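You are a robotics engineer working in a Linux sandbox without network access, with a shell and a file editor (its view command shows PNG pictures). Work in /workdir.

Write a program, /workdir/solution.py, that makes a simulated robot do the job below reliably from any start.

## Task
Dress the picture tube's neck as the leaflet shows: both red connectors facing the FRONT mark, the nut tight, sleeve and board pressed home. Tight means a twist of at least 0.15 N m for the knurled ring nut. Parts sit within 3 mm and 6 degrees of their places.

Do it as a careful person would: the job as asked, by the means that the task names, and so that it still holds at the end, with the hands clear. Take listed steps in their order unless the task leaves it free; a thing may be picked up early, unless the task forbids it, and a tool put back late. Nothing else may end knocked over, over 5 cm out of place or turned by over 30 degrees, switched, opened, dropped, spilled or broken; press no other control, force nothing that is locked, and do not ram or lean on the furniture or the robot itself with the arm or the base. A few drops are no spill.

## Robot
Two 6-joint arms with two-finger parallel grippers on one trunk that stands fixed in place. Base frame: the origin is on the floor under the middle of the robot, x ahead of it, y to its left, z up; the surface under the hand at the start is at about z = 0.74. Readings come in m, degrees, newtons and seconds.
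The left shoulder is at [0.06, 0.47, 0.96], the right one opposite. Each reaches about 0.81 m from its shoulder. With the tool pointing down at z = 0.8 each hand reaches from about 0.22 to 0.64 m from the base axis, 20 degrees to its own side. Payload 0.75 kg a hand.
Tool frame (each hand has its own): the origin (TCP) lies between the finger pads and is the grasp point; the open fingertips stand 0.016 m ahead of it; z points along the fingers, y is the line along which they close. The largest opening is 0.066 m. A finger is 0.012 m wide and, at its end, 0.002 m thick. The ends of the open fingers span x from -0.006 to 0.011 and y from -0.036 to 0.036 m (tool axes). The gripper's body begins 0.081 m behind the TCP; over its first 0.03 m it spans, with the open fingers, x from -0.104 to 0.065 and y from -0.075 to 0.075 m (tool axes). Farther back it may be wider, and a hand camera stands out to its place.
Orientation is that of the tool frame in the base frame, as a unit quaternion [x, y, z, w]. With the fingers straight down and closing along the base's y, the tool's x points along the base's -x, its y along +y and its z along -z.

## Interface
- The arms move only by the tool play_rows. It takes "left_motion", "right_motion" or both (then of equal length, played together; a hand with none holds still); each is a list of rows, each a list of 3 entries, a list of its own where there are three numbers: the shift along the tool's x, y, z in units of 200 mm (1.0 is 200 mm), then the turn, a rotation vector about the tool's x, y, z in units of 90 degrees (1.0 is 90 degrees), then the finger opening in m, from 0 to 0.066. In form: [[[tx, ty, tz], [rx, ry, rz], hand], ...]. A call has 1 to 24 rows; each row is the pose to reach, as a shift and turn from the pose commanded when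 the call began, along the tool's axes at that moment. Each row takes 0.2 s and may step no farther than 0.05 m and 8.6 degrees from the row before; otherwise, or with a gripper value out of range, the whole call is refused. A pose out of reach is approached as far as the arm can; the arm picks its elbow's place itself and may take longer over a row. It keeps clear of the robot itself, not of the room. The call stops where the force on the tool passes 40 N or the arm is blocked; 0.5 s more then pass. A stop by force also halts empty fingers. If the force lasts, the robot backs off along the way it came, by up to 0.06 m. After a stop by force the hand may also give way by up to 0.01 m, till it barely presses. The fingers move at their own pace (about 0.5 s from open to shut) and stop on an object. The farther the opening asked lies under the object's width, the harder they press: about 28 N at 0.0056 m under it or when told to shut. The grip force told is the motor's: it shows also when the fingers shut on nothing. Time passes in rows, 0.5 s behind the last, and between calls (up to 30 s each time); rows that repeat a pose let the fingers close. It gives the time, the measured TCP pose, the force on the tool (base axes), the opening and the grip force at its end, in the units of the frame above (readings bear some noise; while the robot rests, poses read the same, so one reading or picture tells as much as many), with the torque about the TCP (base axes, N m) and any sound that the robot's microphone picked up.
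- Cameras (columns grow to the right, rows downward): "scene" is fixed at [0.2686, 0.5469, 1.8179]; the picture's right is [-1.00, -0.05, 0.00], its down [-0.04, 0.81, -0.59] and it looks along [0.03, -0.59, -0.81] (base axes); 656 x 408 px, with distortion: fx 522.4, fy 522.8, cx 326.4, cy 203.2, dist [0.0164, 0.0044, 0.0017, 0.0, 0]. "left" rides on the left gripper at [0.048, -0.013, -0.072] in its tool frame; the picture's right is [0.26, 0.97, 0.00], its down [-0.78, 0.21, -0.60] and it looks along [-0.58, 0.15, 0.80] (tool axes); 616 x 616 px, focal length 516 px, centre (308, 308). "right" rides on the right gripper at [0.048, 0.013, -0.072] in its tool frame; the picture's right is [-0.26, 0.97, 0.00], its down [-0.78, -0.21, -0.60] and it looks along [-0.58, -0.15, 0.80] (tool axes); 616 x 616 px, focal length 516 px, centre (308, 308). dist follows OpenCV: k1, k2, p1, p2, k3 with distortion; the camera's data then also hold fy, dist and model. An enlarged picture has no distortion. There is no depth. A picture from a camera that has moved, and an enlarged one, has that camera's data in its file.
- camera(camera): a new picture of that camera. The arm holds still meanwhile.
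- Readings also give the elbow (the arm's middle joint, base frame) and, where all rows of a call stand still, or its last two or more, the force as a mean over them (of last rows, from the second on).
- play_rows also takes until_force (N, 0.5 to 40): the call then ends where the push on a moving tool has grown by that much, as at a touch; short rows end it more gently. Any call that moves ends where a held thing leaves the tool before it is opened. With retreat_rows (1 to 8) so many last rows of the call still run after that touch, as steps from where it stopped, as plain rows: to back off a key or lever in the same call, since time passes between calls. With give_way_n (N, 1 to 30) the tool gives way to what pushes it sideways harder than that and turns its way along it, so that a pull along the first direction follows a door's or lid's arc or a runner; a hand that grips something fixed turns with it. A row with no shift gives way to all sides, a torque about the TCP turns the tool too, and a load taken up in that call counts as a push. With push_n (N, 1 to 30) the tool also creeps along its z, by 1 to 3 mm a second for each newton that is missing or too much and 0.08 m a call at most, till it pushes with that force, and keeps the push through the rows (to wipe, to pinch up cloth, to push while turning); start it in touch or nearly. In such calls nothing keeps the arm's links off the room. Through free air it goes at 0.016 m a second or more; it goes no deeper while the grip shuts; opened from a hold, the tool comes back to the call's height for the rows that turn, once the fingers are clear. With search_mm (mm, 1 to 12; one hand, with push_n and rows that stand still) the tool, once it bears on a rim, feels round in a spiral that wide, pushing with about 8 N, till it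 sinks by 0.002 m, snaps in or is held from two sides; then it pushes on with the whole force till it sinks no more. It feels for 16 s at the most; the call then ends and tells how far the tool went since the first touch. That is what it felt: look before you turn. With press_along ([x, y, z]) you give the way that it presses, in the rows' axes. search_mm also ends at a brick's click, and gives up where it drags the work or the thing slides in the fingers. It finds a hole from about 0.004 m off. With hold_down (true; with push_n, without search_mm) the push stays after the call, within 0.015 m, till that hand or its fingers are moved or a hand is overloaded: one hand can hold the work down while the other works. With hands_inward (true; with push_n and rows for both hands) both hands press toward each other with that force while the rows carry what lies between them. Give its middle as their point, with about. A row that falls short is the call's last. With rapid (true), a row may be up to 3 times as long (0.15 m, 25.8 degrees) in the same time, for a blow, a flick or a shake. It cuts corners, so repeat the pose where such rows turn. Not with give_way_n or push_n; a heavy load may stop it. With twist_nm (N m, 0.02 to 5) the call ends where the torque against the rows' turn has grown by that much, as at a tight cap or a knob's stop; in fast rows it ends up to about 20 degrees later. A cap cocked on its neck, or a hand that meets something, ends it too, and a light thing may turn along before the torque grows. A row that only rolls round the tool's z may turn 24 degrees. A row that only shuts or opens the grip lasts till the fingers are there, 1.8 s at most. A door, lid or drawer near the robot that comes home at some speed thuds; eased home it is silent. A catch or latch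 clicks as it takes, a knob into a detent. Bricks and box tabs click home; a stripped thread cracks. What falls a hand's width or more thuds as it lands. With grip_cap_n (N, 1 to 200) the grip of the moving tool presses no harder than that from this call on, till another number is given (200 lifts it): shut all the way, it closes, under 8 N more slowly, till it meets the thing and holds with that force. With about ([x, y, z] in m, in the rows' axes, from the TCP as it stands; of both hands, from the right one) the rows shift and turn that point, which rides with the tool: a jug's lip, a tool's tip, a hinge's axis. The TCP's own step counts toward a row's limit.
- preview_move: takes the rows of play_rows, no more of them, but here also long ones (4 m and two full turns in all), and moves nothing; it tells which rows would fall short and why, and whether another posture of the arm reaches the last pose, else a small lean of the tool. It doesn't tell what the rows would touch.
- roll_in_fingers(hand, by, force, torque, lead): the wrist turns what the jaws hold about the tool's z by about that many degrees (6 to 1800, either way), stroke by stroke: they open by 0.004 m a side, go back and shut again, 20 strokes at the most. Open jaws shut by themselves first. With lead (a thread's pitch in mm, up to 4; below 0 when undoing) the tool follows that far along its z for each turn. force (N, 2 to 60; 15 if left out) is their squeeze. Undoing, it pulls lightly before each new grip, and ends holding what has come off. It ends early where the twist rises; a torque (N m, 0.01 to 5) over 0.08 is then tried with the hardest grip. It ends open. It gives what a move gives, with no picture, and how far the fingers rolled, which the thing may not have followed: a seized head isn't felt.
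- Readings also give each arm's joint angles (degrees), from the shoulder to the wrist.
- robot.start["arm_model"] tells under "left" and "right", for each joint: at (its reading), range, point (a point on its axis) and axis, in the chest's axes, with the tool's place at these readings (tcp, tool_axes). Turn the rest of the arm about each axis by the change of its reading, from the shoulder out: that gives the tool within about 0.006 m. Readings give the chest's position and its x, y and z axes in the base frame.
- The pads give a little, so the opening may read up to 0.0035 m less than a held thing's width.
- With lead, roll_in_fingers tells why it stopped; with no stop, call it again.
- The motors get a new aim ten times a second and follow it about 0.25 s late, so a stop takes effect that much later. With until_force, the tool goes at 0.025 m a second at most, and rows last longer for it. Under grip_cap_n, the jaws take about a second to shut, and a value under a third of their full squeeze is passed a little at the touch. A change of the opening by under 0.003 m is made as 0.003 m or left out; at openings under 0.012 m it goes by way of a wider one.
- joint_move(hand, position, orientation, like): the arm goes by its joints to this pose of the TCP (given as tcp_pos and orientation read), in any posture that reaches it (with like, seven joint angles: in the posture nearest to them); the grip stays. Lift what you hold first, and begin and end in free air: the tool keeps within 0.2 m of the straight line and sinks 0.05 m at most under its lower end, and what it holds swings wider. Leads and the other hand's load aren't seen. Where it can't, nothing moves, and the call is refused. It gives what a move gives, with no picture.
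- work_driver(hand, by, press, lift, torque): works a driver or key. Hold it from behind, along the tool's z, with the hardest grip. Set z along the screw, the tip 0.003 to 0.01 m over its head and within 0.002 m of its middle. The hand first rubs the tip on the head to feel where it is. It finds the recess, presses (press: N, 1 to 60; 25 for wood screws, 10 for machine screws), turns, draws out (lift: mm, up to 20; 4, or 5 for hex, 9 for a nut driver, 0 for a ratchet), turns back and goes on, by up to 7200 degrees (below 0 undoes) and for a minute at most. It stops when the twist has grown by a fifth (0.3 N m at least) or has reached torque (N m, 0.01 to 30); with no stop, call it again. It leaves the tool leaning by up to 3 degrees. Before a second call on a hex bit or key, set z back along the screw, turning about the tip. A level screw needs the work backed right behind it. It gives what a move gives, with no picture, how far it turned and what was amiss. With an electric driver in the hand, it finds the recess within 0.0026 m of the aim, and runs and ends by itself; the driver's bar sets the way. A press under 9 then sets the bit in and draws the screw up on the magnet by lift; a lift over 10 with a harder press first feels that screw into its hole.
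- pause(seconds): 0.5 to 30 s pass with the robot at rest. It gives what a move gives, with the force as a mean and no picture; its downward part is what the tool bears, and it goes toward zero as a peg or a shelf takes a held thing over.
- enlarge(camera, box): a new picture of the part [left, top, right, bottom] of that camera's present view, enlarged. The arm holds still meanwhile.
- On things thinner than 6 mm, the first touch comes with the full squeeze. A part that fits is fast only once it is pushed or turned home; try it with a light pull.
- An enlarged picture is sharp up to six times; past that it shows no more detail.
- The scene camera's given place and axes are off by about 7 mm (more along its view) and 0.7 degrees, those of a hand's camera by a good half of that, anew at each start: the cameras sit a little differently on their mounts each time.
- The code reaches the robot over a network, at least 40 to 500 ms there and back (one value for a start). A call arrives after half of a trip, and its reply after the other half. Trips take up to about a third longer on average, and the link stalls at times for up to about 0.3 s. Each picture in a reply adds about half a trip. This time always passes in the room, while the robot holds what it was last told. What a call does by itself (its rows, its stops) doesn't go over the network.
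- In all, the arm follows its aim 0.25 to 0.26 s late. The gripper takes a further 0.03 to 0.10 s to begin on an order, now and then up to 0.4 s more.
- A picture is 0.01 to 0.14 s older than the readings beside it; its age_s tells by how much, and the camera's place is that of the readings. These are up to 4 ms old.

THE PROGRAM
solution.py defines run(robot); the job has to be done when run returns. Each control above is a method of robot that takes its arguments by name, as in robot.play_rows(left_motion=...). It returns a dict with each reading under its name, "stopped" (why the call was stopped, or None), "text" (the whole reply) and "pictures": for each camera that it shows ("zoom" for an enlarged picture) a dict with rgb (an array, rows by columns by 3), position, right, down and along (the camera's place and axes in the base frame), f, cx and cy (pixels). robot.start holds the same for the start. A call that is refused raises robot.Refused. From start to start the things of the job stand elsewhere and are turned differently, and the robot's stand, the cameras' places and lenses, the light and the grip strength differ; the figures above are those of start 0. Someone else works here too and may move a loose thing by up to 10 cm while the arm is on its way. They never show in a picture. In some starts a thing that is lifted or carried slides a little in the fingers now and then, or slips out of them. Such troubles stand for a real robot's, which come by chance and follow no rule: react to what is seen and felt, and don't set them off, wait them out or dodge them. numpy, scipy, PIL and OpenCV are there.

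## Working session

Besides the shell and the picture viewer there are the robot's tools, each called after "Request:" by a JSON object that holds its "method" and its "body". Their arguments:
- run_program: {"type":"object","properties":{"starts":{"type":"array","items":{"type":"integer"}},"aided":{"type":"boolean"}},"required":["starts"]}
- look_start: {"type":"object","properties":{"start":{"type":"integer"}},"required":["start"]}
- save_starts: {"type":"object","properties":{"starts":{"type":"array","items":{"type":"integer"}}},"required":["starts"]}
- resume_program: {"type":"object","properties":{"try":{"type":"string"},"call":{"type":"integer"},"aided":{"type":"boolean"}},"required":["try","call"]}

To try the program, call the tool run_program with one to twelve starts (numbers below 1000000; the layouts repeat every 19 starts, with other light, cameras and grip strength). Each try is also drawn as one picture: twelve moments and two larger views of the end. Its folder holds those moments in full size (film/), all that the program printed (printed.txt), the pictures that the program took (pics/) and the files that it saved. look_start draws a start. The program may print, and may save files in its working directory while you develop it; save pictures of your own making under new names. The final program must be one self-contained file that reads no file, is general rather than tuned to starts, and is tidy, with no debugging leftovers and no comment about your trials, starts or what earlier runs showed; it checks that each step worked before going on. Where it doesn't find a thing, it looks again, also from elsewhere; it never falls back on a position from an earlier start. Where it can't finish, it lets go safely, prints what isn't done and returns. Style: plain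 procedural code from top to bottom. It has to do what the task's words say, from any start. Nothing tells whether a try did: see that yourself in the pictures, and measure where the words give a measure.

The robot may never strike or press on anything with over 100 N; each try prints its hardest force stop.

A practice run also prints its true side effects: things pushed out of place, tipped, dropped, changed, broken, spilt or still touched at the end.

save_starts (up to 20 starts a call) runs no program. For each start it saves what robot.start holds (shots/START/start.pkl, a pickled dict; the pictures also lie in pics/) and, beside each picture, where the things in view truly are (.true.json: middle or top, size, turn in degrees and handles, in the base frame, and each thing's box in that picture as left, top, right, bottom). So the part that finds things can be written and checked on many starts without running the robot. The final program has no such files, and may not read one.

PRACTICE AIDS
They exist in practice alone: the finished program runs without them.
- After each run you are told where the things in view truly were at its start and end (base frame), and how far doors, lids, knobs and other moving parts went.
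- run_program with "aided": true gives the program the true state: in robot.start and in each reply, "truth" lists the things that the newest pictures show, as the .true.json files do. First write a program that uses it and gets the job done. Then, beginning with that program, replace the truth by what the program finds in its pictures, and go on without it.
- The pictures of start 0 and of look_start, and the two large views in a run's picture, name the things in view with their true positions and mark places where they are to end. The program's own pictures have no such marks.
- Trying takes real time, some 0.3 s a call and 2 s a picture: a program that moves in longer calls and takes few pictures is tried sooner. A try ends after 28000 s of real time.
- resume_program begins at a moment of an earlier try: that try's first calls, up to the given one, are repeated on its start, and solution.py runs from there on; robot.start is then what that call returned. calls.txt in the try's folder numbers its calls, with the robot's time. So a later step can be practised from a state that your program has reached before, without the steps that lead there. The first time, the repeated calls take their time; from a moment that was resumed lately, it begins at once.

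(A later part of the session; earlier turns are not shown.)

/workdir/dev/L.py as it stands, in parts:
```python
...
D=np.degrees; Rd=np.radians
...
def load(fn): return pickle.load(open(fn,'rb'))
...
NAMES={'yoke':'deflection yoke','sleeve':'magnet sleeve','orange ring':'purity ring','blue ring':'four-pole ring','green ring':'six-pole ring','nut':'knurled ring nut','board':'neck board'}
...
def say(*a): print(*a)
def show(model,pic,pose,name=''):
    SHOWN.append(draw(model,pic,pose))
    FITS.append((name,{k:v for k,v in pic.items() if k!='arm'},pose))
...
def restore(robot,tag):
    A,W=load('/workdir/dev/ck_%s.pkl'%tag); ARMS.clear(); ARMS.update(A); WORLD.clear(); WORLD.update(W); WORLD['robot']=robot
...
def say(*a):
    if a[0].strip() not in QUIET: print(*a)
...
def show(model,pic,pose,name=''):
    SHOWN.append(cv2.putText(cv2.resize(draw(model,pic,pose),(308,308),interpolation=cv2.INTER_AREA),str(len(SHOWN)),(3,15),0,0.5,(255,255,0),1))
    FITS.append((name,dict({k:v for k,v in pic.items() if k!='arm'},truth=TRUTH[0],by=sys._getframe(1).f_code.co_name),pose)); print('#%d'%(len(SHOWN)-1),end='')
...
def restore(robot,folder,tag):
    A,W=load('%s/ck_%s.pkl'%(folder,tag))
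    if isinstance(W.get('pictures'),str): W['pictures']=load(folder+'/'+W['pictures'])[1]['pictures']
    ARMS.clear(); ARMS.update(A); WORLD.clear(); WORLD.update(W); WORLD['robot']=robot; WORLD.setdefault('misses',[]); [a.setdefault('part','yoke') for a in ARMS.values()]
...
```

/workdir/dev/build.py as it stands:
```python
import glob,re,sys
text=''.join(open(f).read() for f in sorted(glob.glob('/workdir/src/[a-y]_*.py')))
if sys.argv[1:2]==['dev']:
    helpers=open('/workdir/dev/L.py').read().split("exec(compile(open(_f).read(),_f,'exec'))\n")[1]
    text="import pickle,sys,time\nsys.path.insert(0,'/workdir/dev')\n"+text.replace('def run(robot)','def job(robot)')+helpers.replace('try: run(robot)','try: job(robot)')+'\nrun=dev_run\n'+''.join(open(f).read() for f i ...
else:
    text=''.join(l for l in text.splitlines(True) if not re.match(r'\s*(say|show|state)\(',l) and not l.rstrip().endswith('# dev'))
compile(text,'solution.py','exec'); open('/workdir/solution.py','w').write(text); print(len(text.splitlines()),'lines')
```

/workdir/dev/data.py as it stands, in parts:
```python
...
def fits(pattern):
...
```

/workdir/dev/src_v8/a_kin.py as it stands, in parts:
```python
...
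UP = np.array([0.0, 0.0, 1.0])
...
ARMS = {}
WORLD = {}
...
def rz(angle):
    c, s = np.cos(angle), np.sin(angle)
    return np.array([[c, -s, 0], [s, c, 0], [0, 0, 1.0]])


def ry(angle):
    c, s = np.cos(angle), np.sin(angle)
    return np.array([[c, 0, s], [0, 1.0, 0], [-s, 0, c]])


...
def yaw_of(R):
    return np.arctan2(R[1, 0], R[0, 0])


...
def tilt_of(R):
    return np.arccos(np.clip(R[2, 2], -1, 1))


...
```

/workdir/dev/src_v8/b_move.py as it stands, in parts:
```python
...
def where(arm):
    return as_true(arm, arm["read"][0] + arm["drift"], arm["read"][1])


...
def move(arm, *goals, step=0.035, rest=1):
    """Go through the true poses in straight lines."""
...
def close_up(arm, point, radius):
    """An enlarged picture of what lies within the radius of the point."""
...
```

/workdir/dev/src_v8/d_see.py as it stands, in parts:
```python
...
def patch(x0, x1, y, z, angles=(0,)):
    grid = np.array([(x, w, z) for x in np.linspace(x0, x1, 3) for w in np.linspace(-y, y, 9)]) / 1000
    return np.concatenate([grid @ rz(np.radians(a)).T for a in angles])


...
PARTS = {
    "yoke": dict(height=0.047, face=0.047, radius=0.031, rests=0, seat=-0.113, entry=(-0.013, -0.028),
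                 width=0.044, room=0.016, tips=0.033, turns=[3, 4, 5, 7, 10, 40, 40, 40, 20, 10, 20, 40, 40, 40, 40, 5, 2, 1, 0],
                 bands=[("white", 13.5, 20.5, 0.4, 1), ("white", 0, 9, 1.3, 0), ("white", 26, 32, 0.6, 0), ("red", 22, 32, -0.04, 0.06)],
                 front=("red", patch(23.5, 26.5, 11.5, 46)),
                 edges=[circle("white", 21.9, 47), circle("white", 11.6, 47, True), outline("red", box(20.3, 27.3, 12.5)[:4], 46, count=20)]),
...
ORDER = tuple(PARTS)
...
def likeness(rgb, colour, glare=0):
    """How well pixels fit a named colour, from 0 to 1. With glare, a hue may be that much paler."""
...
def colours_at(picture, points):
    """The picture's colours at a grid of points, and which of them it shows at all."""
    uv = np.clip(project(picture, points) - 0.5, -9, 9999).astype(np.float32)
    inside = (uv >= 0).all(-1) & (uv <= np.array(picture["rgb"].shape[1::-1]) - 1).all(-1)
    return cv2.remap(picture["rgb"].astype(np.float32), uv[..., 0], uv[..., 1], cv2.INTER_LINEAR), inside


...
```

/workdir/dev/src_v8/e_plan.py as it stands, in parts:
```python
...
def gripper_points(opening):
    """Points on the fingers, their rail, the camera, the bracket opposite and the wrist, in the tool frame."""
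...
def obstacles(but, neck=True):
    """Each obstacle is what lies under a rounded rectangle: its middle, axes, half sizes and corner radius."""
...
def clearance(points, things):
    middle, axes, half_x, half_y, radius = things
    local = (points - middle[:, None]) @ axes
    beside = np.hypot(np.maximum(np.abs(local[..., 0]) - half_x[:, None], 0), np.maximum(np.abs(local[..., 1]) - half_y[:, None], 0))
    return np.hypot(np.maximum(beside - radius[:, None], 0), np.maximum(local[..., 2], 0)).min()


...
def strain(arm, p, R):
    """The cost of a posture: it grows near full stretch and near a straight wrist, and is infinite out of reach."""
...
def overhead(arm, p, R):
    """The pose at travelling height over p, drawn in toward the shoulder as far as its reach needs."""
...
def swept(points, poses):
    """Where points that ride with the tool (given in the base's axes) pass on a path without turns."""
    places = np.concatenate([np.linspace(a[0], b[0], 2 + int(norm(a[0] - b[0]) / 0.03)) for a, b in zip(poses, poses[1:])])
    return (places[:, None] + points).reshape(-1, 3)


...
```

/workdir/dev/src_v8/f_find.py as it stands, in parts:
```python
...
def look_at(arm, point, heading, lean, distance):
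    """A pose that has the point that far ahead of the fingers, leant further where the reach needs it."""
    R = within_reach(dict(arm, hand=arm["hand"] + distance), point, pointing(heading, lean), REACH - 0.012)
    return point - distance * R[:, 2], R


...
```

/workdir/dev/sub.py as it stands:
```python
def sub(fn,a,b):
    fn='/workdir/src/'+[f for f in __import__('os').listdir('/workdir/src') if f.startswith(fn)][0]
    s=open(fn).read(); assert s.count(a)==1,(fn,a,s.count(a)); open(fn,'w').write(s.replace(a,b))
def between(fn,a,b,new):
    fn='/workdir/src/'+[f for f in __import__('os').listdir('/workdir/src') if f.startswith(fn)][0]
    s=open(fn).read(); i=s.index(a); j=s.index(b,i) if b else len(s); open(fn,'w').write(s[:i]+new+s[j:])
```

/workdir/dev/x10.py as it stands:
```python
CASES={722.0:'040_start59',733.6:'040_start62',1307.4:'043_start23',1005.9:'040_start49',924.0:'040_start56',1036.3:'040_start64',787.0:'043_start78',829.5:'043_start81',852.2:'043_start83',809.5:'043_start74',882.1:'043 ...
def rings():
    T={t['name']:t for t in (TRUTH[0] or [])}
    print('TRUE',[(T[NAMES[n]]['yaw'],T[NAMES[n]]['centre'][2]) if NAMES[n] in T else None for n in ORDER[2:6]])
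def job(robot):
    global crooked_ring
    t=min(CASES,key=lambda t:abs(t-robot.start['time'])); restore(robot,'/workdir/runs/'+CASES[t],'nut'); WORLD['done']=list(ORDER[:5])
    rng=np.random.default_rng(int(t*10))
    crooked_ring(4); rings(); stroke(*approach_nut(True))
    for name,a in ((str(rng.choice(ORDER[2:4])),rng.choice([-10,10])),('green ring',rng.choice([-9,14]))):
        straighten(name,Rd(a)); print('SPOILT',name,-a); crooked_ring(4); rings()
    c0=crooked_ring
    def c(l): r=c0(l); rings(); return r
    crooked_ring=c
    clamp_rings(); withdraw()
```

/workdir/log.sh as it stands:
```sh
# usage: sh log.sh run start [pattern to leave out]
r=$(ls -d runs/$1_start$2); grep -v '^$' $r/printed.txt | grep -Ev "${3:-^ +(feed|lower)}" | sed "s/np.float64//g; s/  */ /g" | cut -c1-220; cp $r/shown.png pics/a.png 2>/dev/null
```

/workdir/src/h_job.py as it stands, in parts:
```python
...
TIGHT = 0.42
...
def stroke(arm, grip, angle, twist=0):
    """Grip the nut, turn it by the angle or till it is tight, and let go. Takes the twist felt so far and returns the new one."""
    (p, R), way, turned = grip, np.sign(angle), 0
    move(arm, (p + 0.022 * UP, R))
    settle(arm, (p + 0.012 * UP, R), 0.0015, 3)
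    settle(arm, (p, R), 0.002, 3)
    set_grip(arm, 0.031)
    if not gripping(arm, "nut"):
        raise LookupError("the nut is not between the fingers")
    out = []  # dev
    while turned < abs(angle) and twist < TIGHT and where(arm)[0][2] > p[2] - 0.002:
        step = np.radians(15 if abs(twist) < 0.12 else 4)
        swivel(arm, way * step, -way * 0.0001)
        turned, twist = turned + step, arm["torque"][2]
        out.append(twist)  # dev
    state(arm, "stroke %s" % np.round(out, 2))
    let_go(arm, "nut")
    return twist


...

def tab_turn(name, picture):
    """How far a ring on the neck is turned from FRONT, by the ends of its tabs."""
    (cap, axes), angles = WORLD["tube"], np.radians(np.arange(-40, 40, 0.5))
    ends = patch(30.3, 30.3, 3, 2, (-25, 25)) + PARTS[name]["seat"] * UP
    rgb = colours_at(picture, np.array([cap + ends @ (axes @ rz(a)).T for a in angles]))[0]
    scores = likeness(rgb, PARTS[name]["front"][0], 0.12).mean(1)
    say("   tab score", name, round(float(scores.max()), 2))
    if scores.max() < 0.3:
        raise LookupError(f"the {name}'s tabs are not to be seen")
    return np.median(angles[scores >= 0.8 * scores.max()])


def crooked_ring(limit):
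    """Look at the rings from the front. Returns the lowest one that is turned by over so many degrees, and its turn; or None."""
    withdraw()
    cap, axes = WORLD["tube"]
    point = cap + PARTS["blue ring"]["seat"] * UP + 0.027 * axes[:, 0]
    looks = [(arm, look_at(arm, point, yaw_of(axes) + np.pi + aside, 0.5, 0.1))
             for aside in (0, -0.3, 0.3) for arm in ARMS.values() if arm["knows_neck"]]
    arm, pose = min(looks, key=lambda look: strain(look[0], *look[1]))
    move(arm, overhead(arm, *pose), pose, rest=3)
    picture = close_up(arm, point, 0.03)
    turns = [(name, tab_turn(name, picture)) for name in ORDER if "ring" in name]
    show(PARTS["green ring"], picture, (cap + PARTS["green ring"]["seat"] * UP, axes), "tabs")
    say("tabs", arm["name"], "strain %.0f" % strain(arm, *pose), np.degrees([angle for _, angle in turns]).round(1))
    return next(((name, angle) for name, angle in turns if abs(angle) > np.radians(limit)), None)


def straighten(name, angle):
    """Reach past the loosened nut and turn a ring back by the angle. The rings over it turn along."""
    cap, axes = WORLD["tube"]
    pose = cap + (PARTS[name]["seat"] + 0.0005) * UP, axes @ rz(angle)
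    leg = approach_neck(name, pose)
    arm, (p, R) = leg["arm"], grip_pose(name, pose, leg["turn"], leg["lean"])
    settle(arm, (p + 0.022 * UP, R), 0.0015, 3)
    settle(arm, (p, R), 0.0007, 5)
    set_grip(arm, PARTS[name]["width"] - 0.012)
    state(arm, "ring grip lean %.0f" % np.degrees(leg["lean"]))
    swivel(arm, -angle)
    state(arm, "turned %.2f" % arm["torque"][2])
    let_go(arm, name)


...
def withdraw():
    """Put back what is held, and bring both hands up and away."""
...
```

View /workdir/pics/a.png

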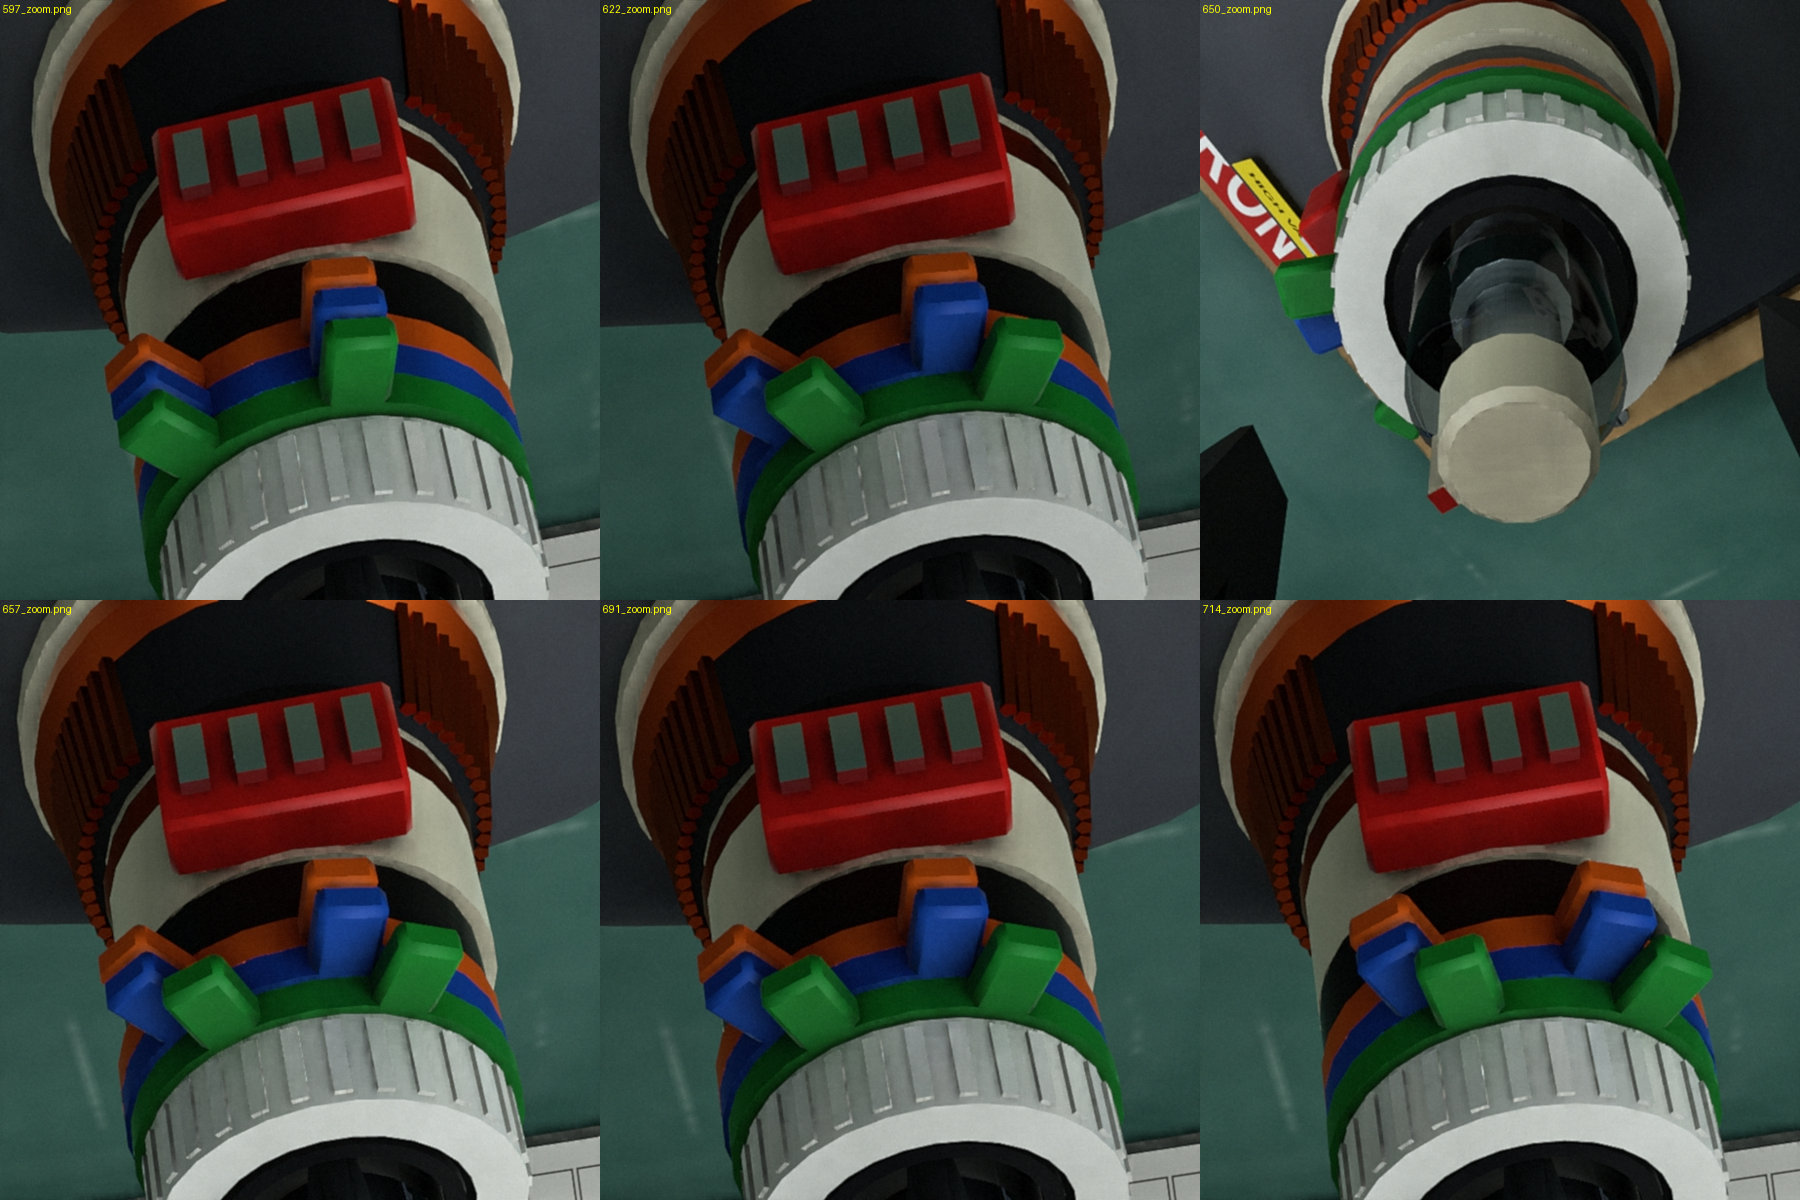

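```bash
cd /workdir; python3 - <<'EOF'
import sys; sys.path.insert(0,'dev')
from sub import *
between('h','''    ends = patch(30.3''','''    say("   tab score"''','''    ends, colour = patch(30.3, 30.3, 3, 0, (-25, 25)) + PARTS[name]["seat"] * UP, PARTS[name]["front"][0]
    grid = np.array([cap + ends @ (axes @ rz(a)).T for a in angles])
    scores = np.max([likeness(colours_at(picture, grid + z * UP)[0], colour, 0.12) for z in (0.001, 0.0025, 0.004)], 0).mean(1)
''')
sub('h','''    while turned < abs(angle) and twist < TIGHT and where(arm)[0][2] > p[2] - 0.002:''','''    while turned < abs(angle) and twist < TIGHT and (way > 0 or where(arm)[0][2] > p[2] - 0.002):''')
EOF
cat > dev/m8.py <<'EOF'
exec(open('/workdir/dev/L.py').read())
for r,c in (('081_start59','040_start59'),('083_start59','040_start59'),('082_start49','040_start49'),('084_start49','040_start49')):
    restore(None,'/workdir/runs/'+c,'nut')
    for name,pic,pose in load('/workdir/runs/%s/fits.pkl'%r):
        if name!='tabs': continue
        S=[]; say=lambda *a:S.append(a[2]); T={t['name']:t['yaw'] for t in pic['truth']}
        print(r,[round(float(D(tab_turn(n,pic))-T[NAMES[n]]-90),1) for n in ORDER[2:5]],S)
EOF
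python3 dev/m8.py
```

```text
081_start59 [-0.5, 0.2, 0.2] [0.89, 0.89, 0.89]
081_start59 [-0.8, -0.5, -0.5] [0.89, 0.89, 0.88]
081_start59 [0.0, 0.8, -0.5] [0.89, 0.89, 0.89]
083_start59 [-0.5, 0.2, 0.0] [0.89, 0.89, 0.89]
083_start59 [-0.2, -0.2, 0.0] [0.89, 0.89, 0.89]
083_start59 [0.0, 0.2, -0.2] [0.89, 0.89, 0.86]
083_start59 [1.0, 0.2, 0.5] [0.89, 0.89, 0.89]
083_start59 [-0.2, 0.2, 0.0] [0.89, 0.89, 0.89]
082_start49 [1.2, 0.0, -0.5] [0.89, 0.89, 0.89]
082_start49 [0.8, -0.2, -1.0] [0.89, 0.89, 0.89]
082_start49 [0.2, -0.5, -1.2] [0.89, 0.89, 0.89]
084_start49 [0.8, 0.5, -0.2] [0.89, 0.89, 0.89]
084_start49 [0.5, 0.0, -0.5] [0.89, 0.89, 0.89]
084_start49 [1.0, 0.0, -0.8] [0.89, 0.89, 0.89]
084_start49 [0.8, 0.0, -0.5] [0.89, 0.89, 0.89]
```

```bash
cd /workdir; python3 - <<'EOF'
import sys; sys.path.insert(0,'dev')
from sub import *
between('h','def tab_turn(','def straighten(','''def tab_turn(name, picture):
    """How far a ring on the neck is turned from FRONT, by the ends of its tabs; None if the picture does not show them."""
    (cap, axes), angles = WORLD["tube"], np.radians(np.arange(-40, 40, 0.5))
    ends, colour = patch(30.3, 30.3, 3, 0, (-25, 25)) + PARTS[name]["seat"] * UP, PARTS[name]["front"][0]
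    grid = np.array([cap + ends @ (axes @ rz(a)).T for a in angles])
    scores = np.max([likeness(colours_at(picture, grid + z * UP)[0], colour, 0.12) for z in (0.001, 0.0025, 0.004)], 0).mean(1)
    say("   tab score", name, round(float(scores.max()), 2))
    return np.median(angles[scores >= 0.8 * scores.max()]) if scores.max() > 0.3 else None


def crooked_ring(limit):
    """Look at the rings from the front. Returns the lowest one that is turned by over so many degrees, and its turn; or None."""
    cap, axes = WORLD["tube"]
    point = cap + PARTS["blue ring"]["seat"] * UP + 0.027 * axes[:, 0]
    for aside, arm in itertools.product((0, -0.3, 0.3), ARMS.values()):
        pose = look_at(arm, point, yaw_of(axes) + np.pi + aside, 0.5, 0.1)
        if not arm["knows_neck"] or np.isinf(strain(arm, *pose)):
            continue
        withdraw()
        move(arm, overhead(arm, *pose), pose, rest=3)
        picture = close_up(arm, point, 0.03)
        turns = {name: tab_turn(name, picture) for name in ORDER if "ring" in name}
        show(PARTS["green ring"], picture, (cap + PARTS["green ring"]["seat"] * UP, axes), "tabs")
        say("tabs", arm["name"], "strain %.0f" % strain(arm, *pose), np.degrees(np.array(list(turns.values()), float)).round(1))
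        if None not in turns.values():
            return next(((name, angle) for name, angle in turns.items() if abs(angle) > np.radians(limit)), None)
    raise LookupError("the rings' tabs are not to be seen")


''')
EOF
cat > dev/m9.py <<'EOF'
exec(open('/workdir/dev/L.py').read())
import glob
seen={}
for f in sorted(glob.glob('/workdir/runs/04*/ck_nut.pkl'))+sorted(glob.glob('/workdir/runs/03[248]*/ck_nut.pkl')):
    n=int(f.split('start')[1].split('/')[0])%19
    if n in seen: continue
    seen[n]=f
for n,f in sorted(seen.items()):
    A,W=load(f); ARMS.clear(); ARMS.update(A); WORLD.clear(); WORLD.update(W); WORLD['done']=list(ORDER[:6])
    cap,axes=WORLD['tube']; point=cap+PARTS['blue ring']['seat']*UP+0.027*axes[:,0]; out=[]
    for aside,arm in itertools.product((0,-0.3,0.3),ARMS.values()):
        pose=look_at(arm,point,yaw_of(axes)+np.pi+aside,0.5,0.1)
        if not arm['knows_neck']: continue
        hand=gripper_points(0.066)@pose[1].T
        out.append('%s%.0f/%.0f/%.0f/%.0fmm'%(arm['name'][0],strain(arm,*pose),strain(arm,*overhead(arm,*pose)),D(tilt_of(pose[1]@ry(np.pi))),1000*clearance(swept(hand,[overhead(arm,*pose),pose]),obstacles('x'))))
    print(n,cap[:2].round(2),*out)
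EOF
python3 dev/m9.py
```

```text
0 [ 0.36 -0.21] r0/0/29/63mm r0/0/29/59mm r0/0/29/59mm
1 [ 0.41 -0.06] r0/0/29/63mm l4/6/29/64mm r0/0/29/59mm l0/2/29/59mm r0/0/29/59mm l4/7/32/60mm
2 [ 0.41 -0.16] r0/0/29/63mm r0/0/29/59mm r0/0/29/59mm
3 [ 0.41 -0.06] r0/0/29/63mm l4/7/29/64mm r0/0/29/59mm l0/2/29/59mm r0/0/29/59mm l4/6/32/60mm
4 [ 0.46 -0.01] r0/0/29/63mm l0/5/29/63mm r4/6/29/59mm l0/0/29/59mm r0/0/29/59mm l4/6/30/60mm
5 [ 0.36 -0.16] r0/0/29/63mm r0/0/29/59mm r0/0/29/59mm
6 [ 0.46 -0.01] r0/0/29/63mm l1/7/29/63mm r4/6/29/59mm l0/0/29/59mm r0/0/29/59mm l4/6/30/60mm
7 [ 0.39 -0.19] r0/0/29/63mm r0/0/29/59mm r0/0/29/59mm
8 [ 0.41 -0.16] r0/0/29/63mm r0/0/29/59mm r0/0/29/59mm
9 [ 0.41 -0.16] r0/0/29/63mm r0/0/29/59mm r0/0/29/59mm
10 [ 0.36 -0.06] r0/0/29/63mm l3/7/29/63mm r0/0/29/59mm l0/0/29/59mm r0/0/29/59mm l4/6/30/59mm
11 [ 0.51 -0.06] r0/0/29/63mm r0/5/29/59mm r0/0/29/59mm
12 [ 0.36 -0.  ] r0/0/29/63mm l0/0/29/63mm r0/3/29/59mm l0/0/29/59mm r0/0/29/59mm l0/7/29/59mm
13 [ 0.36 -0.11] r0/0/29/63mm l4/6/32/64mm r0/0/29/59mm l4/7/29/60mm r0/0/29/59mm l3/6/34/61mm
14 [ 0.4  -0.06] r0/0/29/63mm l4/6/29/63mm r0/0/29/59mm l0/2/29/59mm r0/0/29/59mm l4/7/31/60mm
15 [ 0.35 -0.11] r0/0/29/63mm l4/6/32/64mm r0/0/29/59mm l4/7/29/60mm r0/0/29/59mm l3/7/34/60mm
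16 [ 0.36 -0.1 ] r0/0/29/63mm l4/6/32/64mm r0/0/29/59mm l4/6/29/59mm r0/0/29/59mm l4/6/33/60mm
17 [ 0.36 -0.16] r0/0/29/63mm r0/0/29/59mm r0/0/29/59mm
18 [ 0.41 -0.01] r0/0/29/63mm l0/0/29/63mm r0/6/29/59mm l0/0/29/59mm r0/0/29/59mm l4/7/29/59mm
```

```bash
cd /workdir; python3 dev/build.py dev dev/x10.py
```

```text
1829 lines
```

Request:
{"method": "resume_program", "body": {"try": "040_start59", "call": 495, "aided": true}}

```text
start 59: the program ran to its end; ended at 1116 s after 243 calls; force stops 0; side effects: none; picture: runs/085_start59/film.png
truly, at the start (base frame, m): deflection yoke middle [0.529, -0.083, 0.763], turned 114.0 degrees; purity ring middle [0.542, -0.504, 0.76], turned -51.0 degrees; four-pole ring middle [0.487, -0.381, 0.76], turned -86.0 degrees; six-pole ring middle [0.514, -0.443, 0.76], turned -61.0 degrees; magnet sleeve middle [0.441, 0.066, 0.756], turned -76.0 degrees; knurled ring nut middle [0.383, -0.359, 0.745], turned -124.0 degrees; neck board middle [0.355, 0.025, 0.754], turned -116.0 degrees
truly, at the end (base frame, m): deflection yoke middle [0.408, -0.159, 0.856], turned -90.0 degrees; purity ring middle [0.405, -0.16, 0.891], turned -90.0 degrees; four-pole ring middle [0.404, -0.16, 0.895], turned -89.0 degrees; six-pole ring middle [0.404, -0.16, 0.899], turned -92.0 degrees; magnet sleeve middle [0.408, -0.16, 0.896], turned -71.0 degrees; knurled ring nut middle [0.408, -0.16, 0.907], turned -139.0 degrees; peg board middle [0.519, -0.441, 0.752], turned -66.0 degrees
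```

Request:
{"method": "resume_program", "body": {"try": "040_start49", "call": 608, "aided": true}}

```text
start 49: the program ran to its end; ended at 1425 s after 223 calls; force stops 0; side effects: none; picture: runs/086_start49/film.png
truly, at the start (base frame, m): deflection yoke middle [0.505, 0.081, 0.763], turned 83.0 degrees; purity ring middle [0.551, -0.428, 0.76], turned -69.0 degrees; four-pole ring middle [0.538, -0.294, 0.76], turned -104.0 degrees; six-pole ring middle [0.544, -0.361, 0.76], turned -79.0 degrees; magnet sleeve middle [0.545, 0.245, 0.756], turned -61.0 degrees; knurled ring nut middle [0.523, -0.206, 0.745], turned 29.0 degrees; neck board middle [0.366, 0.072, 0.754], turned -131.0 degrees
truly, at the end (base frame, m): deflection yoke middle [0.509, -0.059, 0.856], turned -90.0 degrees; purity ring middle [0.504, -0.06, 0.891], turned -88.0 degrees; four-pole ring middle [0.504, -0.06, 0.895], turned -87.0 degrees; six-pole ring middle [0.504, -0.06, 0.899], turned -87.0 degrees; magnet sleeve middle [0.508, -0.06, 0.896], turned -54.0 degrees; knurled ring nut middle [0.508, -0.06, 0.907], turned -29.0 degrees
```

Request:
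{"method": "resume_program", "body": {"try": "043_start83", "call": 516, "aided": true}}

```text
start 83: the program ran to its end; ended at 1268 s after 235 calls; force stops 0; side effects: none; picture: runs/087_start83/film.png
truly, at the start (base frame, m): deflection yoke middle [0.525, -0.271, 0.763], turned -120.0 degrees; purity ring middle [0.243, -0.494, 0.76], turned -94.0 degrees; four-pole ring middle [0.287, -0.367, 0.76], turned -129.0 degrees; six-pole ring middle [0.265, -0.431, 0.76], turned -104.0 degrees; magnet sleeve middle [0.641, -0.153, 0.756], turned -154.0 degrees; knurled ring nut middle [0.232, -0.221, 0.745], turned 100.0 degrees; neck board middle [0.46, 0.088, 0.754], turned 155.0 degrees
truly, at the end (base frame, m): deflection yoke middle [0.387, -0.19, 0.856], turned -134.0 degrees; purity ring middle [0.385, -0.187, 0.891], turned -134.0 degrees; four-pole ring middle [0.385, -0.187, 0.895], turned -134.0 degrees; six-pole ring middle [0.385, -0.187, 0.899], turned -134.0 degrees; magnet sleeve middle [0.387, -0.19, 0.896], turned -114.0 degrees; knurled ring nut middle [0.387, -0.19, 0.907], turned 86.0 degrees; neck board middle [0.46, 0.088, 0.754], turned 155.0 degrees; peg board middle [0.269, -0.432, 0.752], turned -109.0 degrees; leaflet middle [0.598, -0.464, 0.873], turned -129.0 degrees
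```

Request:
{"method": "resume_program", "body": {"try": "043_start23", "call": 765, "aided": true}}

```text
start 23: the program ran to its end; ended at 1885 s after 305 calls; force stops 0; side effects: none; picture: runs/088_start23/film.png
truly, at the start (base frame, m): deflection yoke middle [0.581, 0.093, 0.763], turned 124.0 degrees; purity ring middle [0.503, -0.33, 0.76], turned -95.0 degrees; four-pole ring middle [0.549, -0.205, 0.76], turned -130.0 degrees; six-pole ring middle [0.526, -0.268, 0.76], turned -105.0 degrees; magnet sleeve middle [0.482, 0.218, 0.756], turned -32.0 degrees; knurled ring nut middle [0.3, -0.16, 0.745], turned -156.0 degrees; neck board middle [0.291, 0.196, 0.754], turned -118.0 degrees
truly, at the end (base frame, m): deflection yoke middle [0.458, -0.011, 0.856], turned -89.0 degrees; purity ring middle [0.455, -0.01, 0.891], turned -89.0 degrees; four-pole ring middle [0.455, -0.01, 0.895], turned -91.0 degrees; six-pole ring middle [0.455, -0.01, 0.899], turned -89.0 degrees; magnet sleeve middle [0.458, -0.01, 0.896], turned -13.0 degrees; knurled ring nut middle [0.458, -0.01, 0.907], turned -75.0 degrees; neck board middle [0.291, 0.196, 0.754], turned -118.0 degrees
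```

```bash
cd /workdir; for r in $(ls -d runs/0[89]* | tail -4); do echo $r; grep -v '^$' $r/printed.txt | grep -v 'tab score.* \(1.0\|0.9\|0.8\)' | sed 's/np.float64//g; s/  */ /g' | cut -c1-170; done
```

```text
runs/085_start59
#0tabs right strain 0 [-0.5 -0.8 -1. ]
TRUE [(-90.0, 0.891), (-91.0, 0.895), (-91.0, 0.899), (-140.0, 0.907)]
stroke [ 0. 50. 160.]
 stroke [-0.26 -0.19 -0.13 -0.07 -0.08 -0.06 -0.03 -0.04 -0.09 -0.06 -0.03 -0.03 -0.06] [ 2. 2.8 -22.4] lag [-1.8 3.4 0.6] 3.3 F [-0. -1. 2.] o 40.0
 ring grip lean 0 [ 4.4 -0.8 -39.8] lag [-0.6 1.1 -2.3] 3.8 F [2. 2. 0.] o 42.7
 turned -0.04 [ 4.2 -0.6 -39.8] lag [-0.5 -0. 1.6] 3.1 F [-2. -3. -0.] o 42.7
SPOILT orange ring 10
#1tabs right strain 0 [9. 9. 8.2]
TRUE [(-81.0, 0.891), (-81.0, 0.895), (-81.0, 0.899), (22.0, 0.907)]
 ring grip lean 0 [ 4.5 0.8 -32.3] lag [-0.2 1.7 -8.1] 3.7 F [3. 2. 1.] o 42.4
 turned -0.02 [ 4.4 -0.4 -32.2] lag [-1.2 2.6 -8. ] 3.9 F [ 2. 1. -1.] o 42.4
SPOILT green ring -14
#2tabs right strain 0 [ 9.2 -2.5 -5.8]
TRUE [(-81.0, 0.891), (-91.0, 0.895), (-96.0, 0.899), (22.0, 0.907)]
stroke [ 0. 50. 160.]
 stroke [0.05 0.06 0.02 0.05 0.01 0.06 0.03 0.04 0.06 0.24 0.29 0.39 0.47] [ -1.7 -3.5 -24.4] lag [-0.6 1.8 -6.9] 6.6 F [ 8. 5. -1.] o 39.7
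#3 on neck nut [ 0.1 -0.5 0.4] [-0. -0. 0.] agree 0.66
#4tabs right strain 0 [ 9.2 -2. -5. ]
TRUE [(-81.0, 0.891), (-91.0, 0.895), (-96.0, 0.899), (-137.0, 0.907)]
A ring has turned under the nut.
stroke [ 0. 50. 160.]
 stroke [-0.21 -0.16 -0.11 -0.06 -0.05 -0.04 -0.08 -0.03 -0.02 -0.04 -0.01 -0.06 -0.09] [ 1.6 2.7 -23.1] lag [-2.4 2.5 -0.8] 5.9 F [0. 0. 5.] o 39.7
#5tabs right strain 0 [ 9.8 -2. -4.8]
TRUE [(-81.0, 0.891), (-91.0, 0.895), (-96.0, 0.899), (35.0, 0.907)]
 ring grip lean 0 [ 3.3 0.8 -39.6] lag [ -3.3 -0.1 -11.2] 6.5 F [4. 3. 0.] o 42.7
 turned 0.03 [ 3.9 -0. -39.7] lag [-2.3 1.9 -9.5] 7.1 F [5. 4. 1.] o 42.7
#6tabs right strain 0 [ 0.5 -10. -13.2]
TRUE [(-90.0, 0.891), (-101.0, 0.895), (-105.0, 0.899), (35.0, 0.907)]
 ring grip lean 0 [ 4.6 -0.9 -35.6] lag [ -2.4 1.6 -10. ] 6.6 F [ 5. 3. -0.] o 42.9
 turned -0.03 [ 3.5 -0.4 -35.4] lag [-2.6 -0.4 -6.5] 6.0 F [-3. -2. 0.] o 42.9
#7tabs right strain 0 [ 0.8 1.8 -1.3]
TRUE [(-90.0, 0.891), (-89.0, 0.895), (-92.0, 0.899), (35.0, 0.907)]
stroke [ 0. 50. 160.]
 stroke [0.07 0. 0.04 0.02] [ 1.9 -0.9 -25.1] lag [-1.8 1.7 -5.6] 7.0 F [2. 2. 0.] o 38.6
 stroke [ 0.05 0.06 0.03 -0.01 0.07 0.11 0.24 0.33 0.39 0.48] [ 1.3 -3.5 -24. ] lag [-0.2 1.6 -6.5] 9.7 F [4. 2. 0.] o 38.9
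#8 on neck nut [ 0.1 -0.4 0.2] [ 0.2 -0. 0. ] agree 0.66
#9tabs right strain 0 [-0.2 0.8 -2.2]
TRUE [(-90.0, 0.891), (-89.0, 0.895), (-92.0, 0.899), (-139.0, 0.907)]
runs/086_start49
#0tabs right strain 0 [-0.2 1.5 0.8]
TRUE [(-91.0, 0.891), (-89.0, 0.895), (-89.0, 0.899), (-31.0, 0.907)]
stroke [ 35. 90. 100.]
 stroke [-0.17 -0.15 -0.13 -0.03 -0.05 -0.07 -0.03 -0.09 -0.13] [ 0. -5.4 -19.6] lag [-0.2 0.6 -0.2] -0.3 F [-5. -3. 0.] o 38.9
 ring grip lean 21 [ 0.1 -0.2 -36.9] lag [-2. -0.2 -8.8] 0.1 F [-4. -2. -0.] o 42.7
 turned -0.06 [ 0.2 0. -37. ] lag [ -1. 0.1 -15.9] -0.1 F [ 7. 8. -1.] o 42.6
SPOILT orange ring 10
#1tabs right strain 0 [6.5 7.8 8. ]
TRUE [(-81.0, 0.891), (-80.0, 0.895), (-79.0, 0.899), (75.0, 0.907)]
 ring grip lean 21 [ 2.7 0.5 -25. ] lag [ 0.4 -1.3 -6.7] -0.2 F [-3. -2. 0.] o 39.5
 turned -0.06 [ 2.6 1. -25. ] lag [ 0.5 0.2 -11.9] 0.1 F [6. 8. 2.] o 39.5
SPOILT green ring 9
#2tabs right strain 0 [7. 8.2 8.5]
TRUE [(-81.0, 0.891), (-80.0, 0.895), (-79.0, 0.899), (86.0, 0.907)]
stroke [ 35. 90. 100.]
 stroke [0.1 0.04 0.04 0.06 0.11 0.05 0.22] [ -4.1 0.4 -21. ] lag [ 1.8 -2.7 -2.9] 0.2 F [-4. -6. -2.] o 39.8
 stroke [0.2 0.25 0.34 0.41 0.44] [ -1.7 -2.6 -19.7] lag [ 0.8 -0.9 -13.8] 1.4 F [ 7. 5. -0.] o 38.6
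#3 on neck nut [-0.1 -0.2 0.1] [ 0. -0.1 -0. ] agree 0.78
#4tabs right strain 0 [6.8 8. 8. ]
TRUE [(-81.0, 0.891), (-80.0, 0.895), (-80.0, 0.899), (-34.0, 0.907)]
A ring has turned under the nut.
stroke [ 35. 90. 100.]
 stroke [-0.26 -0.15 -0.14 -0.13 -0.09 -0.04 -0.03 -0.08 -0.09 -0.04] [ 0.2 -3.7 -22.2] lag [1.3 0.9 1.5] 0.1 F [-2. -2. 1.] o 39.6
#5tabs right strain 0 [7. 8.2 8.5]
TRUE [(-81.0, 0.891), (-80.0, 0.895), (-80.0, 0.899), (73.0, 0.907)]
 ring grip lean 21 [ -0.4 -0.6 -39.3] lag [ 1.9 -0.2 1.6] -0.1 F [-4. -3. 1.] o 42.2
 turned 0.02 [ -1.5 0.1 -38.8] lag [-0.2 -0.6 -0.2] 0.0 F [-3. -6. 0.] o 42.2
#6tabs right strain 0 [1.5 2. 2.2]
TRUE [(-88.0, 0.891), (-86.0, 0.895), (-86.0, 0.899), (73.0, 0.907)]
stroke [ 35. 90. 100.]
 stroke [0.04 0.05 0.02 0.06 0.07 0.2 0.22 0.27 0.35] [ -3.8 0.3 -20.6] lag [ 0.6 -0.5 -2.5] 1.1 F [-3. -6. -2.] o 38.7
 stroke [0.42] [ -0.5 -3.3 -20.6] lag [ 1.1 0.3 -12.4] 0.7 F [9. 5. 1.] o 39.8
#7 on neck nut [-0.2 -0.1 0.1] [ 0. -0.1 -0. ] agree 0.79
#8tabs right strain 0 [1.3 1.5 1.8]
TRUE [(-88.0, 0.891), (-87.0, 0.895), (-87.0, 0.899), (-29.0, 0.907)]
runs/087_start83
#0tabs right strain 0 [ 0. -1. -1.3]
TRUE [(-135.0, 0.891), (-135.0, 0.895), (-136.0, 0.899), (85.0, 0.907)]
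stroke [ 0. 40. 160.]
 stroke [-0.41 -0.33 -0.26 -0.22 -0.09 -0.04 -0.02 -0.03 0. -0.02 -0.01 -0.01 -0.05 -0.02] [ 3.5 3.1 -23.1] lag [ 2.1 -2.8 0.1] -0.5 F [-2. -2. 5.] o 38.9
 ring grip lean 0 [ 1.7 -0.4 -38. ] lag [ -1.5 -2.1 -10.3] -0.2 F [-0. -1. 0.] o 42.5
 turned 0.07 [ 1.9 -0.9 -37.7] lag [-0.8 -1.1 -8.4] 1.1 F [1. 1. 0.] o 42.5
SPOILT orange ring -10
#1tabs right strain 0 [-10. -9.2 -10.5]
TRUE [(-144.0, 0.891), (-144.0, 0.895), (-145.0, 0.899), (-120.0, 0.907)]
 ring grip lean 0 [ 1.3 -1.8 -32.2] lag [2.1 0.4 2.8] -0.0 F [1. 0. 7.] o 42.9
 turned -0.08 [ 1.8 -1.7 -32. ] lag [ 0.8 -0.2 1.4] -0.6 F [-1. -0. 3.] o 42.9
SPOILT green ring 9
#2tabs right strain 0 [-10.2 -7.3 -1.8]
TRUE [(-143.0, 0.891), (-143.0, 0.895), (-136.0, 0.899), (-120.0, 0.907)]
stroke [ 0. 40. 160.]
 stroke [0.05 0.02 0.05 0.05 0.05 0.02 0.03 0.07 0.13 0.19 0.24 0.29 0.37 0.42] [ -0.9 -2.3 -24. ] lag [ 0.8 1.1 -5.9] 3.3 F [ 3. 3. -1.] o 39.2
#3 on neck nut [ 0.3 -0. 0.4] [-0. 0.1 -0. ] agree 0.61
#4tabs right strain 0 [-10.2 -7.5 -1.8]
TRUE [(-144.0, 0.891), (-143.0, 0.895), (-137.0, 0.899), (87.0, 0.907)]
A ring has turned under the nut.
stroke [ 0. 40. 160.]
 stroke [-0.4 -0.39 -0.28 -0.18 -0.14 -0.12 -0.09 -0.06 -0.05 -0.04 -0.02 -0.03 -0.05 -0.05 -0.01 -0.07] [ 2.5 3.5 -23.4] lag [ 1.4 -0.7 -1.6] -0.1 F [-2. -0. 3.] o 38.9
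#5tabs right strain 0 [-10.2 -7.3 -1.8]
TRUE [(-144.0, 0.891), (-143.0, 0.895), (-136.0, 0.899), (-111.0, 0.907)]
 ring grip lean 0 [ 1.6 -2.2 -39.3] lag [1.6 1.1 3.2] -0.1 F [0. 0. 6.] o 42.9
 turned -0.08 [ 1.8 -1.9 -39.3] lag [1. 0.3 1.5] -0.3 F [-2. -2. 2.] o 42.9
#6tabs right strain 0 [1.5 2. 7.8]
TRUE [(-133.0, 0.891), (-132.0, 0.895), (-126.0, 0.899), (-111.0, 0.907)]
 ring grip lean 0 [ 2.1 -1.4 -31.3] lag [2.3 0.3 3.2] 0.0 F [1. 1. 8.] o 42.5
 turned 0.08 [ 2.1 -1.5 -31.3] lag [1.9 0.7 0.3] 0.6 F [2. 2. 7.] o 42.5
#7tabs right strain 0 [1. 0.5 0.2]
TRUE [(-134.0, 0.891), (-134.0, 0.895), (-134.0, 0.899), (-111.0, 0.907)]
stroke [ 0. 40. 160.]
 stroke [ 0.08 0.04 0.02 0.07 0.05 0.04 -0.01 0.09 0.09 0.17 0.23 0.3 0.39] [ -1.7 -2.6 -23.9] lag [ 0.2 0.2 -5.9] 2.7 F [ 2. 2. -4.] o 40.0
 stroke [0.41 0.53] [ 1.7 1.3 -23.9] lag [1.3 1. 2.9] 3.5 F [-1. -2. 6.] o 39.2
#8 on neck nut [0.1 0.2 0.1] [-0. -0.1 -0. ] agree 0.65
#9tabs right strain 0 [ 0.8 0. -0.2]
TRUE [(-134.0, 0.891), (-134.0, 0.895), (-134.0, 0.899), (86.0, 0.907)]
runs/088_start23
#0tabs right strain 0 [ 0. -1. -0.5]
TRUE [(-89.0, 0.891), (-90.0, 0.895), (-90.0, 0.899), (-77.0, 0.907)]
stroke [ 35. 100. 100.]
 stroke [-0.21 -0.2 -0.11 -0.09 -0.01 -0.09 -0.09 -0.1 -0.09] [ 1.2 -4. -17.4] lag [-1.8 1. 2.7] 0.1 F [-8. -5. 1.] o 38.6
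 ring grip lean 28 [ -2.1 -0.9 -34.1] lag [ -3.3 -0.7 -16.2] 0.2 F [ 0. -1. -1.] o 42.2
 turned -0.02 [ -1.6 -0.3 -34.3] lag [ -2.2 0.1 -14.4] -0.0 F [ 6. 8. -0.] o 42.2
SPOILT blue ring 10
#1tabs right strain 0 [8.2 8.2 8.2]
TRUE [(-80.0, 0.891), (-81.0, 0.895), (-81.0, 0.899), (36.0, 0.907)]
 ring grip lean 21 [ -0.3 0.3 -30.4] lag [ 1. -0.1 5.1] 0.1 F [-4. -4. 3.] o 42.6
 turned 0.06 [ -0.6 0. -30.3] lag [ 0.2 -0.7 3.2] 0.2 F [-6. -7. 0.] o 42.6
SPOILT green ring -14
#2tabs right strain 0 [ 8. -3.2 -5.2]
TRUE [(-80.0, 0.891), (-93.0, 0.895), (-95.0, 0.899), (36.0, 0.907)]
stroke [ 35. 100. 100.]
 stroke [0.08 0.1 0.01 0.05 0.08 0.12 0.19 0.23 0.3 ] [ -3.2 -0.1 -17.6] lag [ 1.4 -2.4 1. ] 0.4 F [-3. -6. -2.] o 39.6
 stroke [] [ 0.3 -2.3 -23.1] lag [ 2.2 -1.1 2.7] 0.2 F [-2. -3. 4.] o 38.9
 stroke [] [ 0.1 -3.7 -22.2] lag [-0. -0.6 4. ] 0.0 F [-1. -0. 3.] o 38.6
 stroke [0.29 0.34 0.42] [ -0.6 -4.2 -21.3] lag [ 2.1 -2.4 -11. ] 0.9 F [ 9. 7. -1.] o 38.9
#3 on neck nut [-0. -0.1 0.4] [ 0.1 -0.2 -0. ] agree 0.79
#4tabs right strain 0 [ 8.2 -3.8 -5.5]
TRUE [(-81.0, 0.891), (-93.0, 0.895), (-95.0, 0.899), (-76.0, 0.907)]
A ring has turned under the nut.
stroke [ 35. 100. 100.]
 stroke [-0.18 -0.16 -0.12 -0.1 -0.05 -0.05 -0.1 -0.09 -0.11] [ 0.2 -3.4 -20.7] lag [1.1 0.8 2.4] 0.8 F [-5. -3. 0.] o 38.9
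#5tabs right strain 0 [ 8. -3.2 -5. ]
TRUE [(-81.0, 0.891), (-93.0, 0.895), (-95.0, 0.899), (27.0, 0.907)]
 ring grip lean 21 [ 1. 0.5 -38.1] lag [0.3 0.9 5. ] 0.1 F [0. 3. 7.] o 42.9
 turned 0.07 [ 0.3 -0.1 -38. ] lag [-0.8 0.3 3.2] 0.4 F [-4. -5. -0.] o 42.9
#6tabs right strain 0 [ 5.8 -12.3 -12.5]
TRUE [(-84.0, 0.891), (-103.0, 0.895), (-103.0, 0.899), (27.0, 0.907)]
 ring grip lean 21 [ -0.2 0.4 -38. ] lag [0.2 1.6 6.2] 0.2 F [1. 1. 6.] o 42.9
 turned 0.11 [ -0.3 0.1 -37.9] lag [-0.3 1.1 4.5] 0.8 F [-2. -3. 1.] o 42.9
#7tabs right strain 0 [ 1.3 -15.8 -13.5]
TRUE [(-89.0, 0.891), (-107.0, 0.895), (-105.0, 0.899), (27.0, 0.907)]
 ring grip lean 28 [ 0.3 1. -31.8] lag [-0.2 0.5 -9.8] 0.3 F [ 3. -4. 1.] o 41.9
 turned -0.05 [ -0.6 1.1 -31.9] lag [0.3 1. 0.8] -0.1 F [-4. 7. -0.] o 41.9
#8tabs right strain 0 [ 1.8 -3.2 -1.8]
TRUE [(-89.0, 0.891), (-92.0, 0.895), (-91.0, 0.899), (27.0, 0.907)]
 ring grip lean 28 [ -0.6 -0.6 -33.2] lag [ -0.9 -0.9 -13.2] 0.2 F [ 3. 6. -1.] o 42.6
 turned -0.09 [ -0.5 -0.1 -33.3] lag [ -0.8 -0.3 -13.3] -0.4 F [4. 9. 0.] o 42.6
#9tabs right strain 0 [ 0.2 -1.8 0.8]
TRUE [(-89.0, 0.891), (-91.0, 0.895), (-88.0, 0.899), (27.0, 0.907)]
stroke [ 35. 100. 100.]
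 stroke [] [ 0.4 -4.2 -22.6] lag [ 0.4 -0.5 2.4] 0.3 F [-2. -3. 3.] o 38.9
 stroke [ 0.11 0.06 0.05 -0.02 0.11 0.23 0.25 0.35 0.47] [ -4.1 0.4 -19.2] lag [ 1.5 -1.3 1.7] 0.6 F [-5. -9. 0.] o 38.6
#10 on neck nut [ 0.3 -0.2 0.4] [ 0.2 -0.2 0. ] agree 0.69
#11tabs right strain 0 [-0.2 -2. 0.5]
TRUE [(-89.0, 0.891), (-91.0, 0.895), (-89.0, 0.899), (-75.0, 0.907)]
```

```bash
cd /workdir; python3 dev/build.py; rm -rf dev/src_v9; cp -r src dev/src_v9; cp solution.py dev/clean_v9.py; wc solution.py; grep -nE "say\(|show\(|state\(|# dev|truth|open\(|imwrite" solution.py; python3 -m pyflakes solution.py 2>&1 | head; python3 -c "import ast;ast.parse(open('solution.py').read())"
```

```text
1678 lines
 1678 11086 84066 solution.py
python3.13: No module named pyflakes
```

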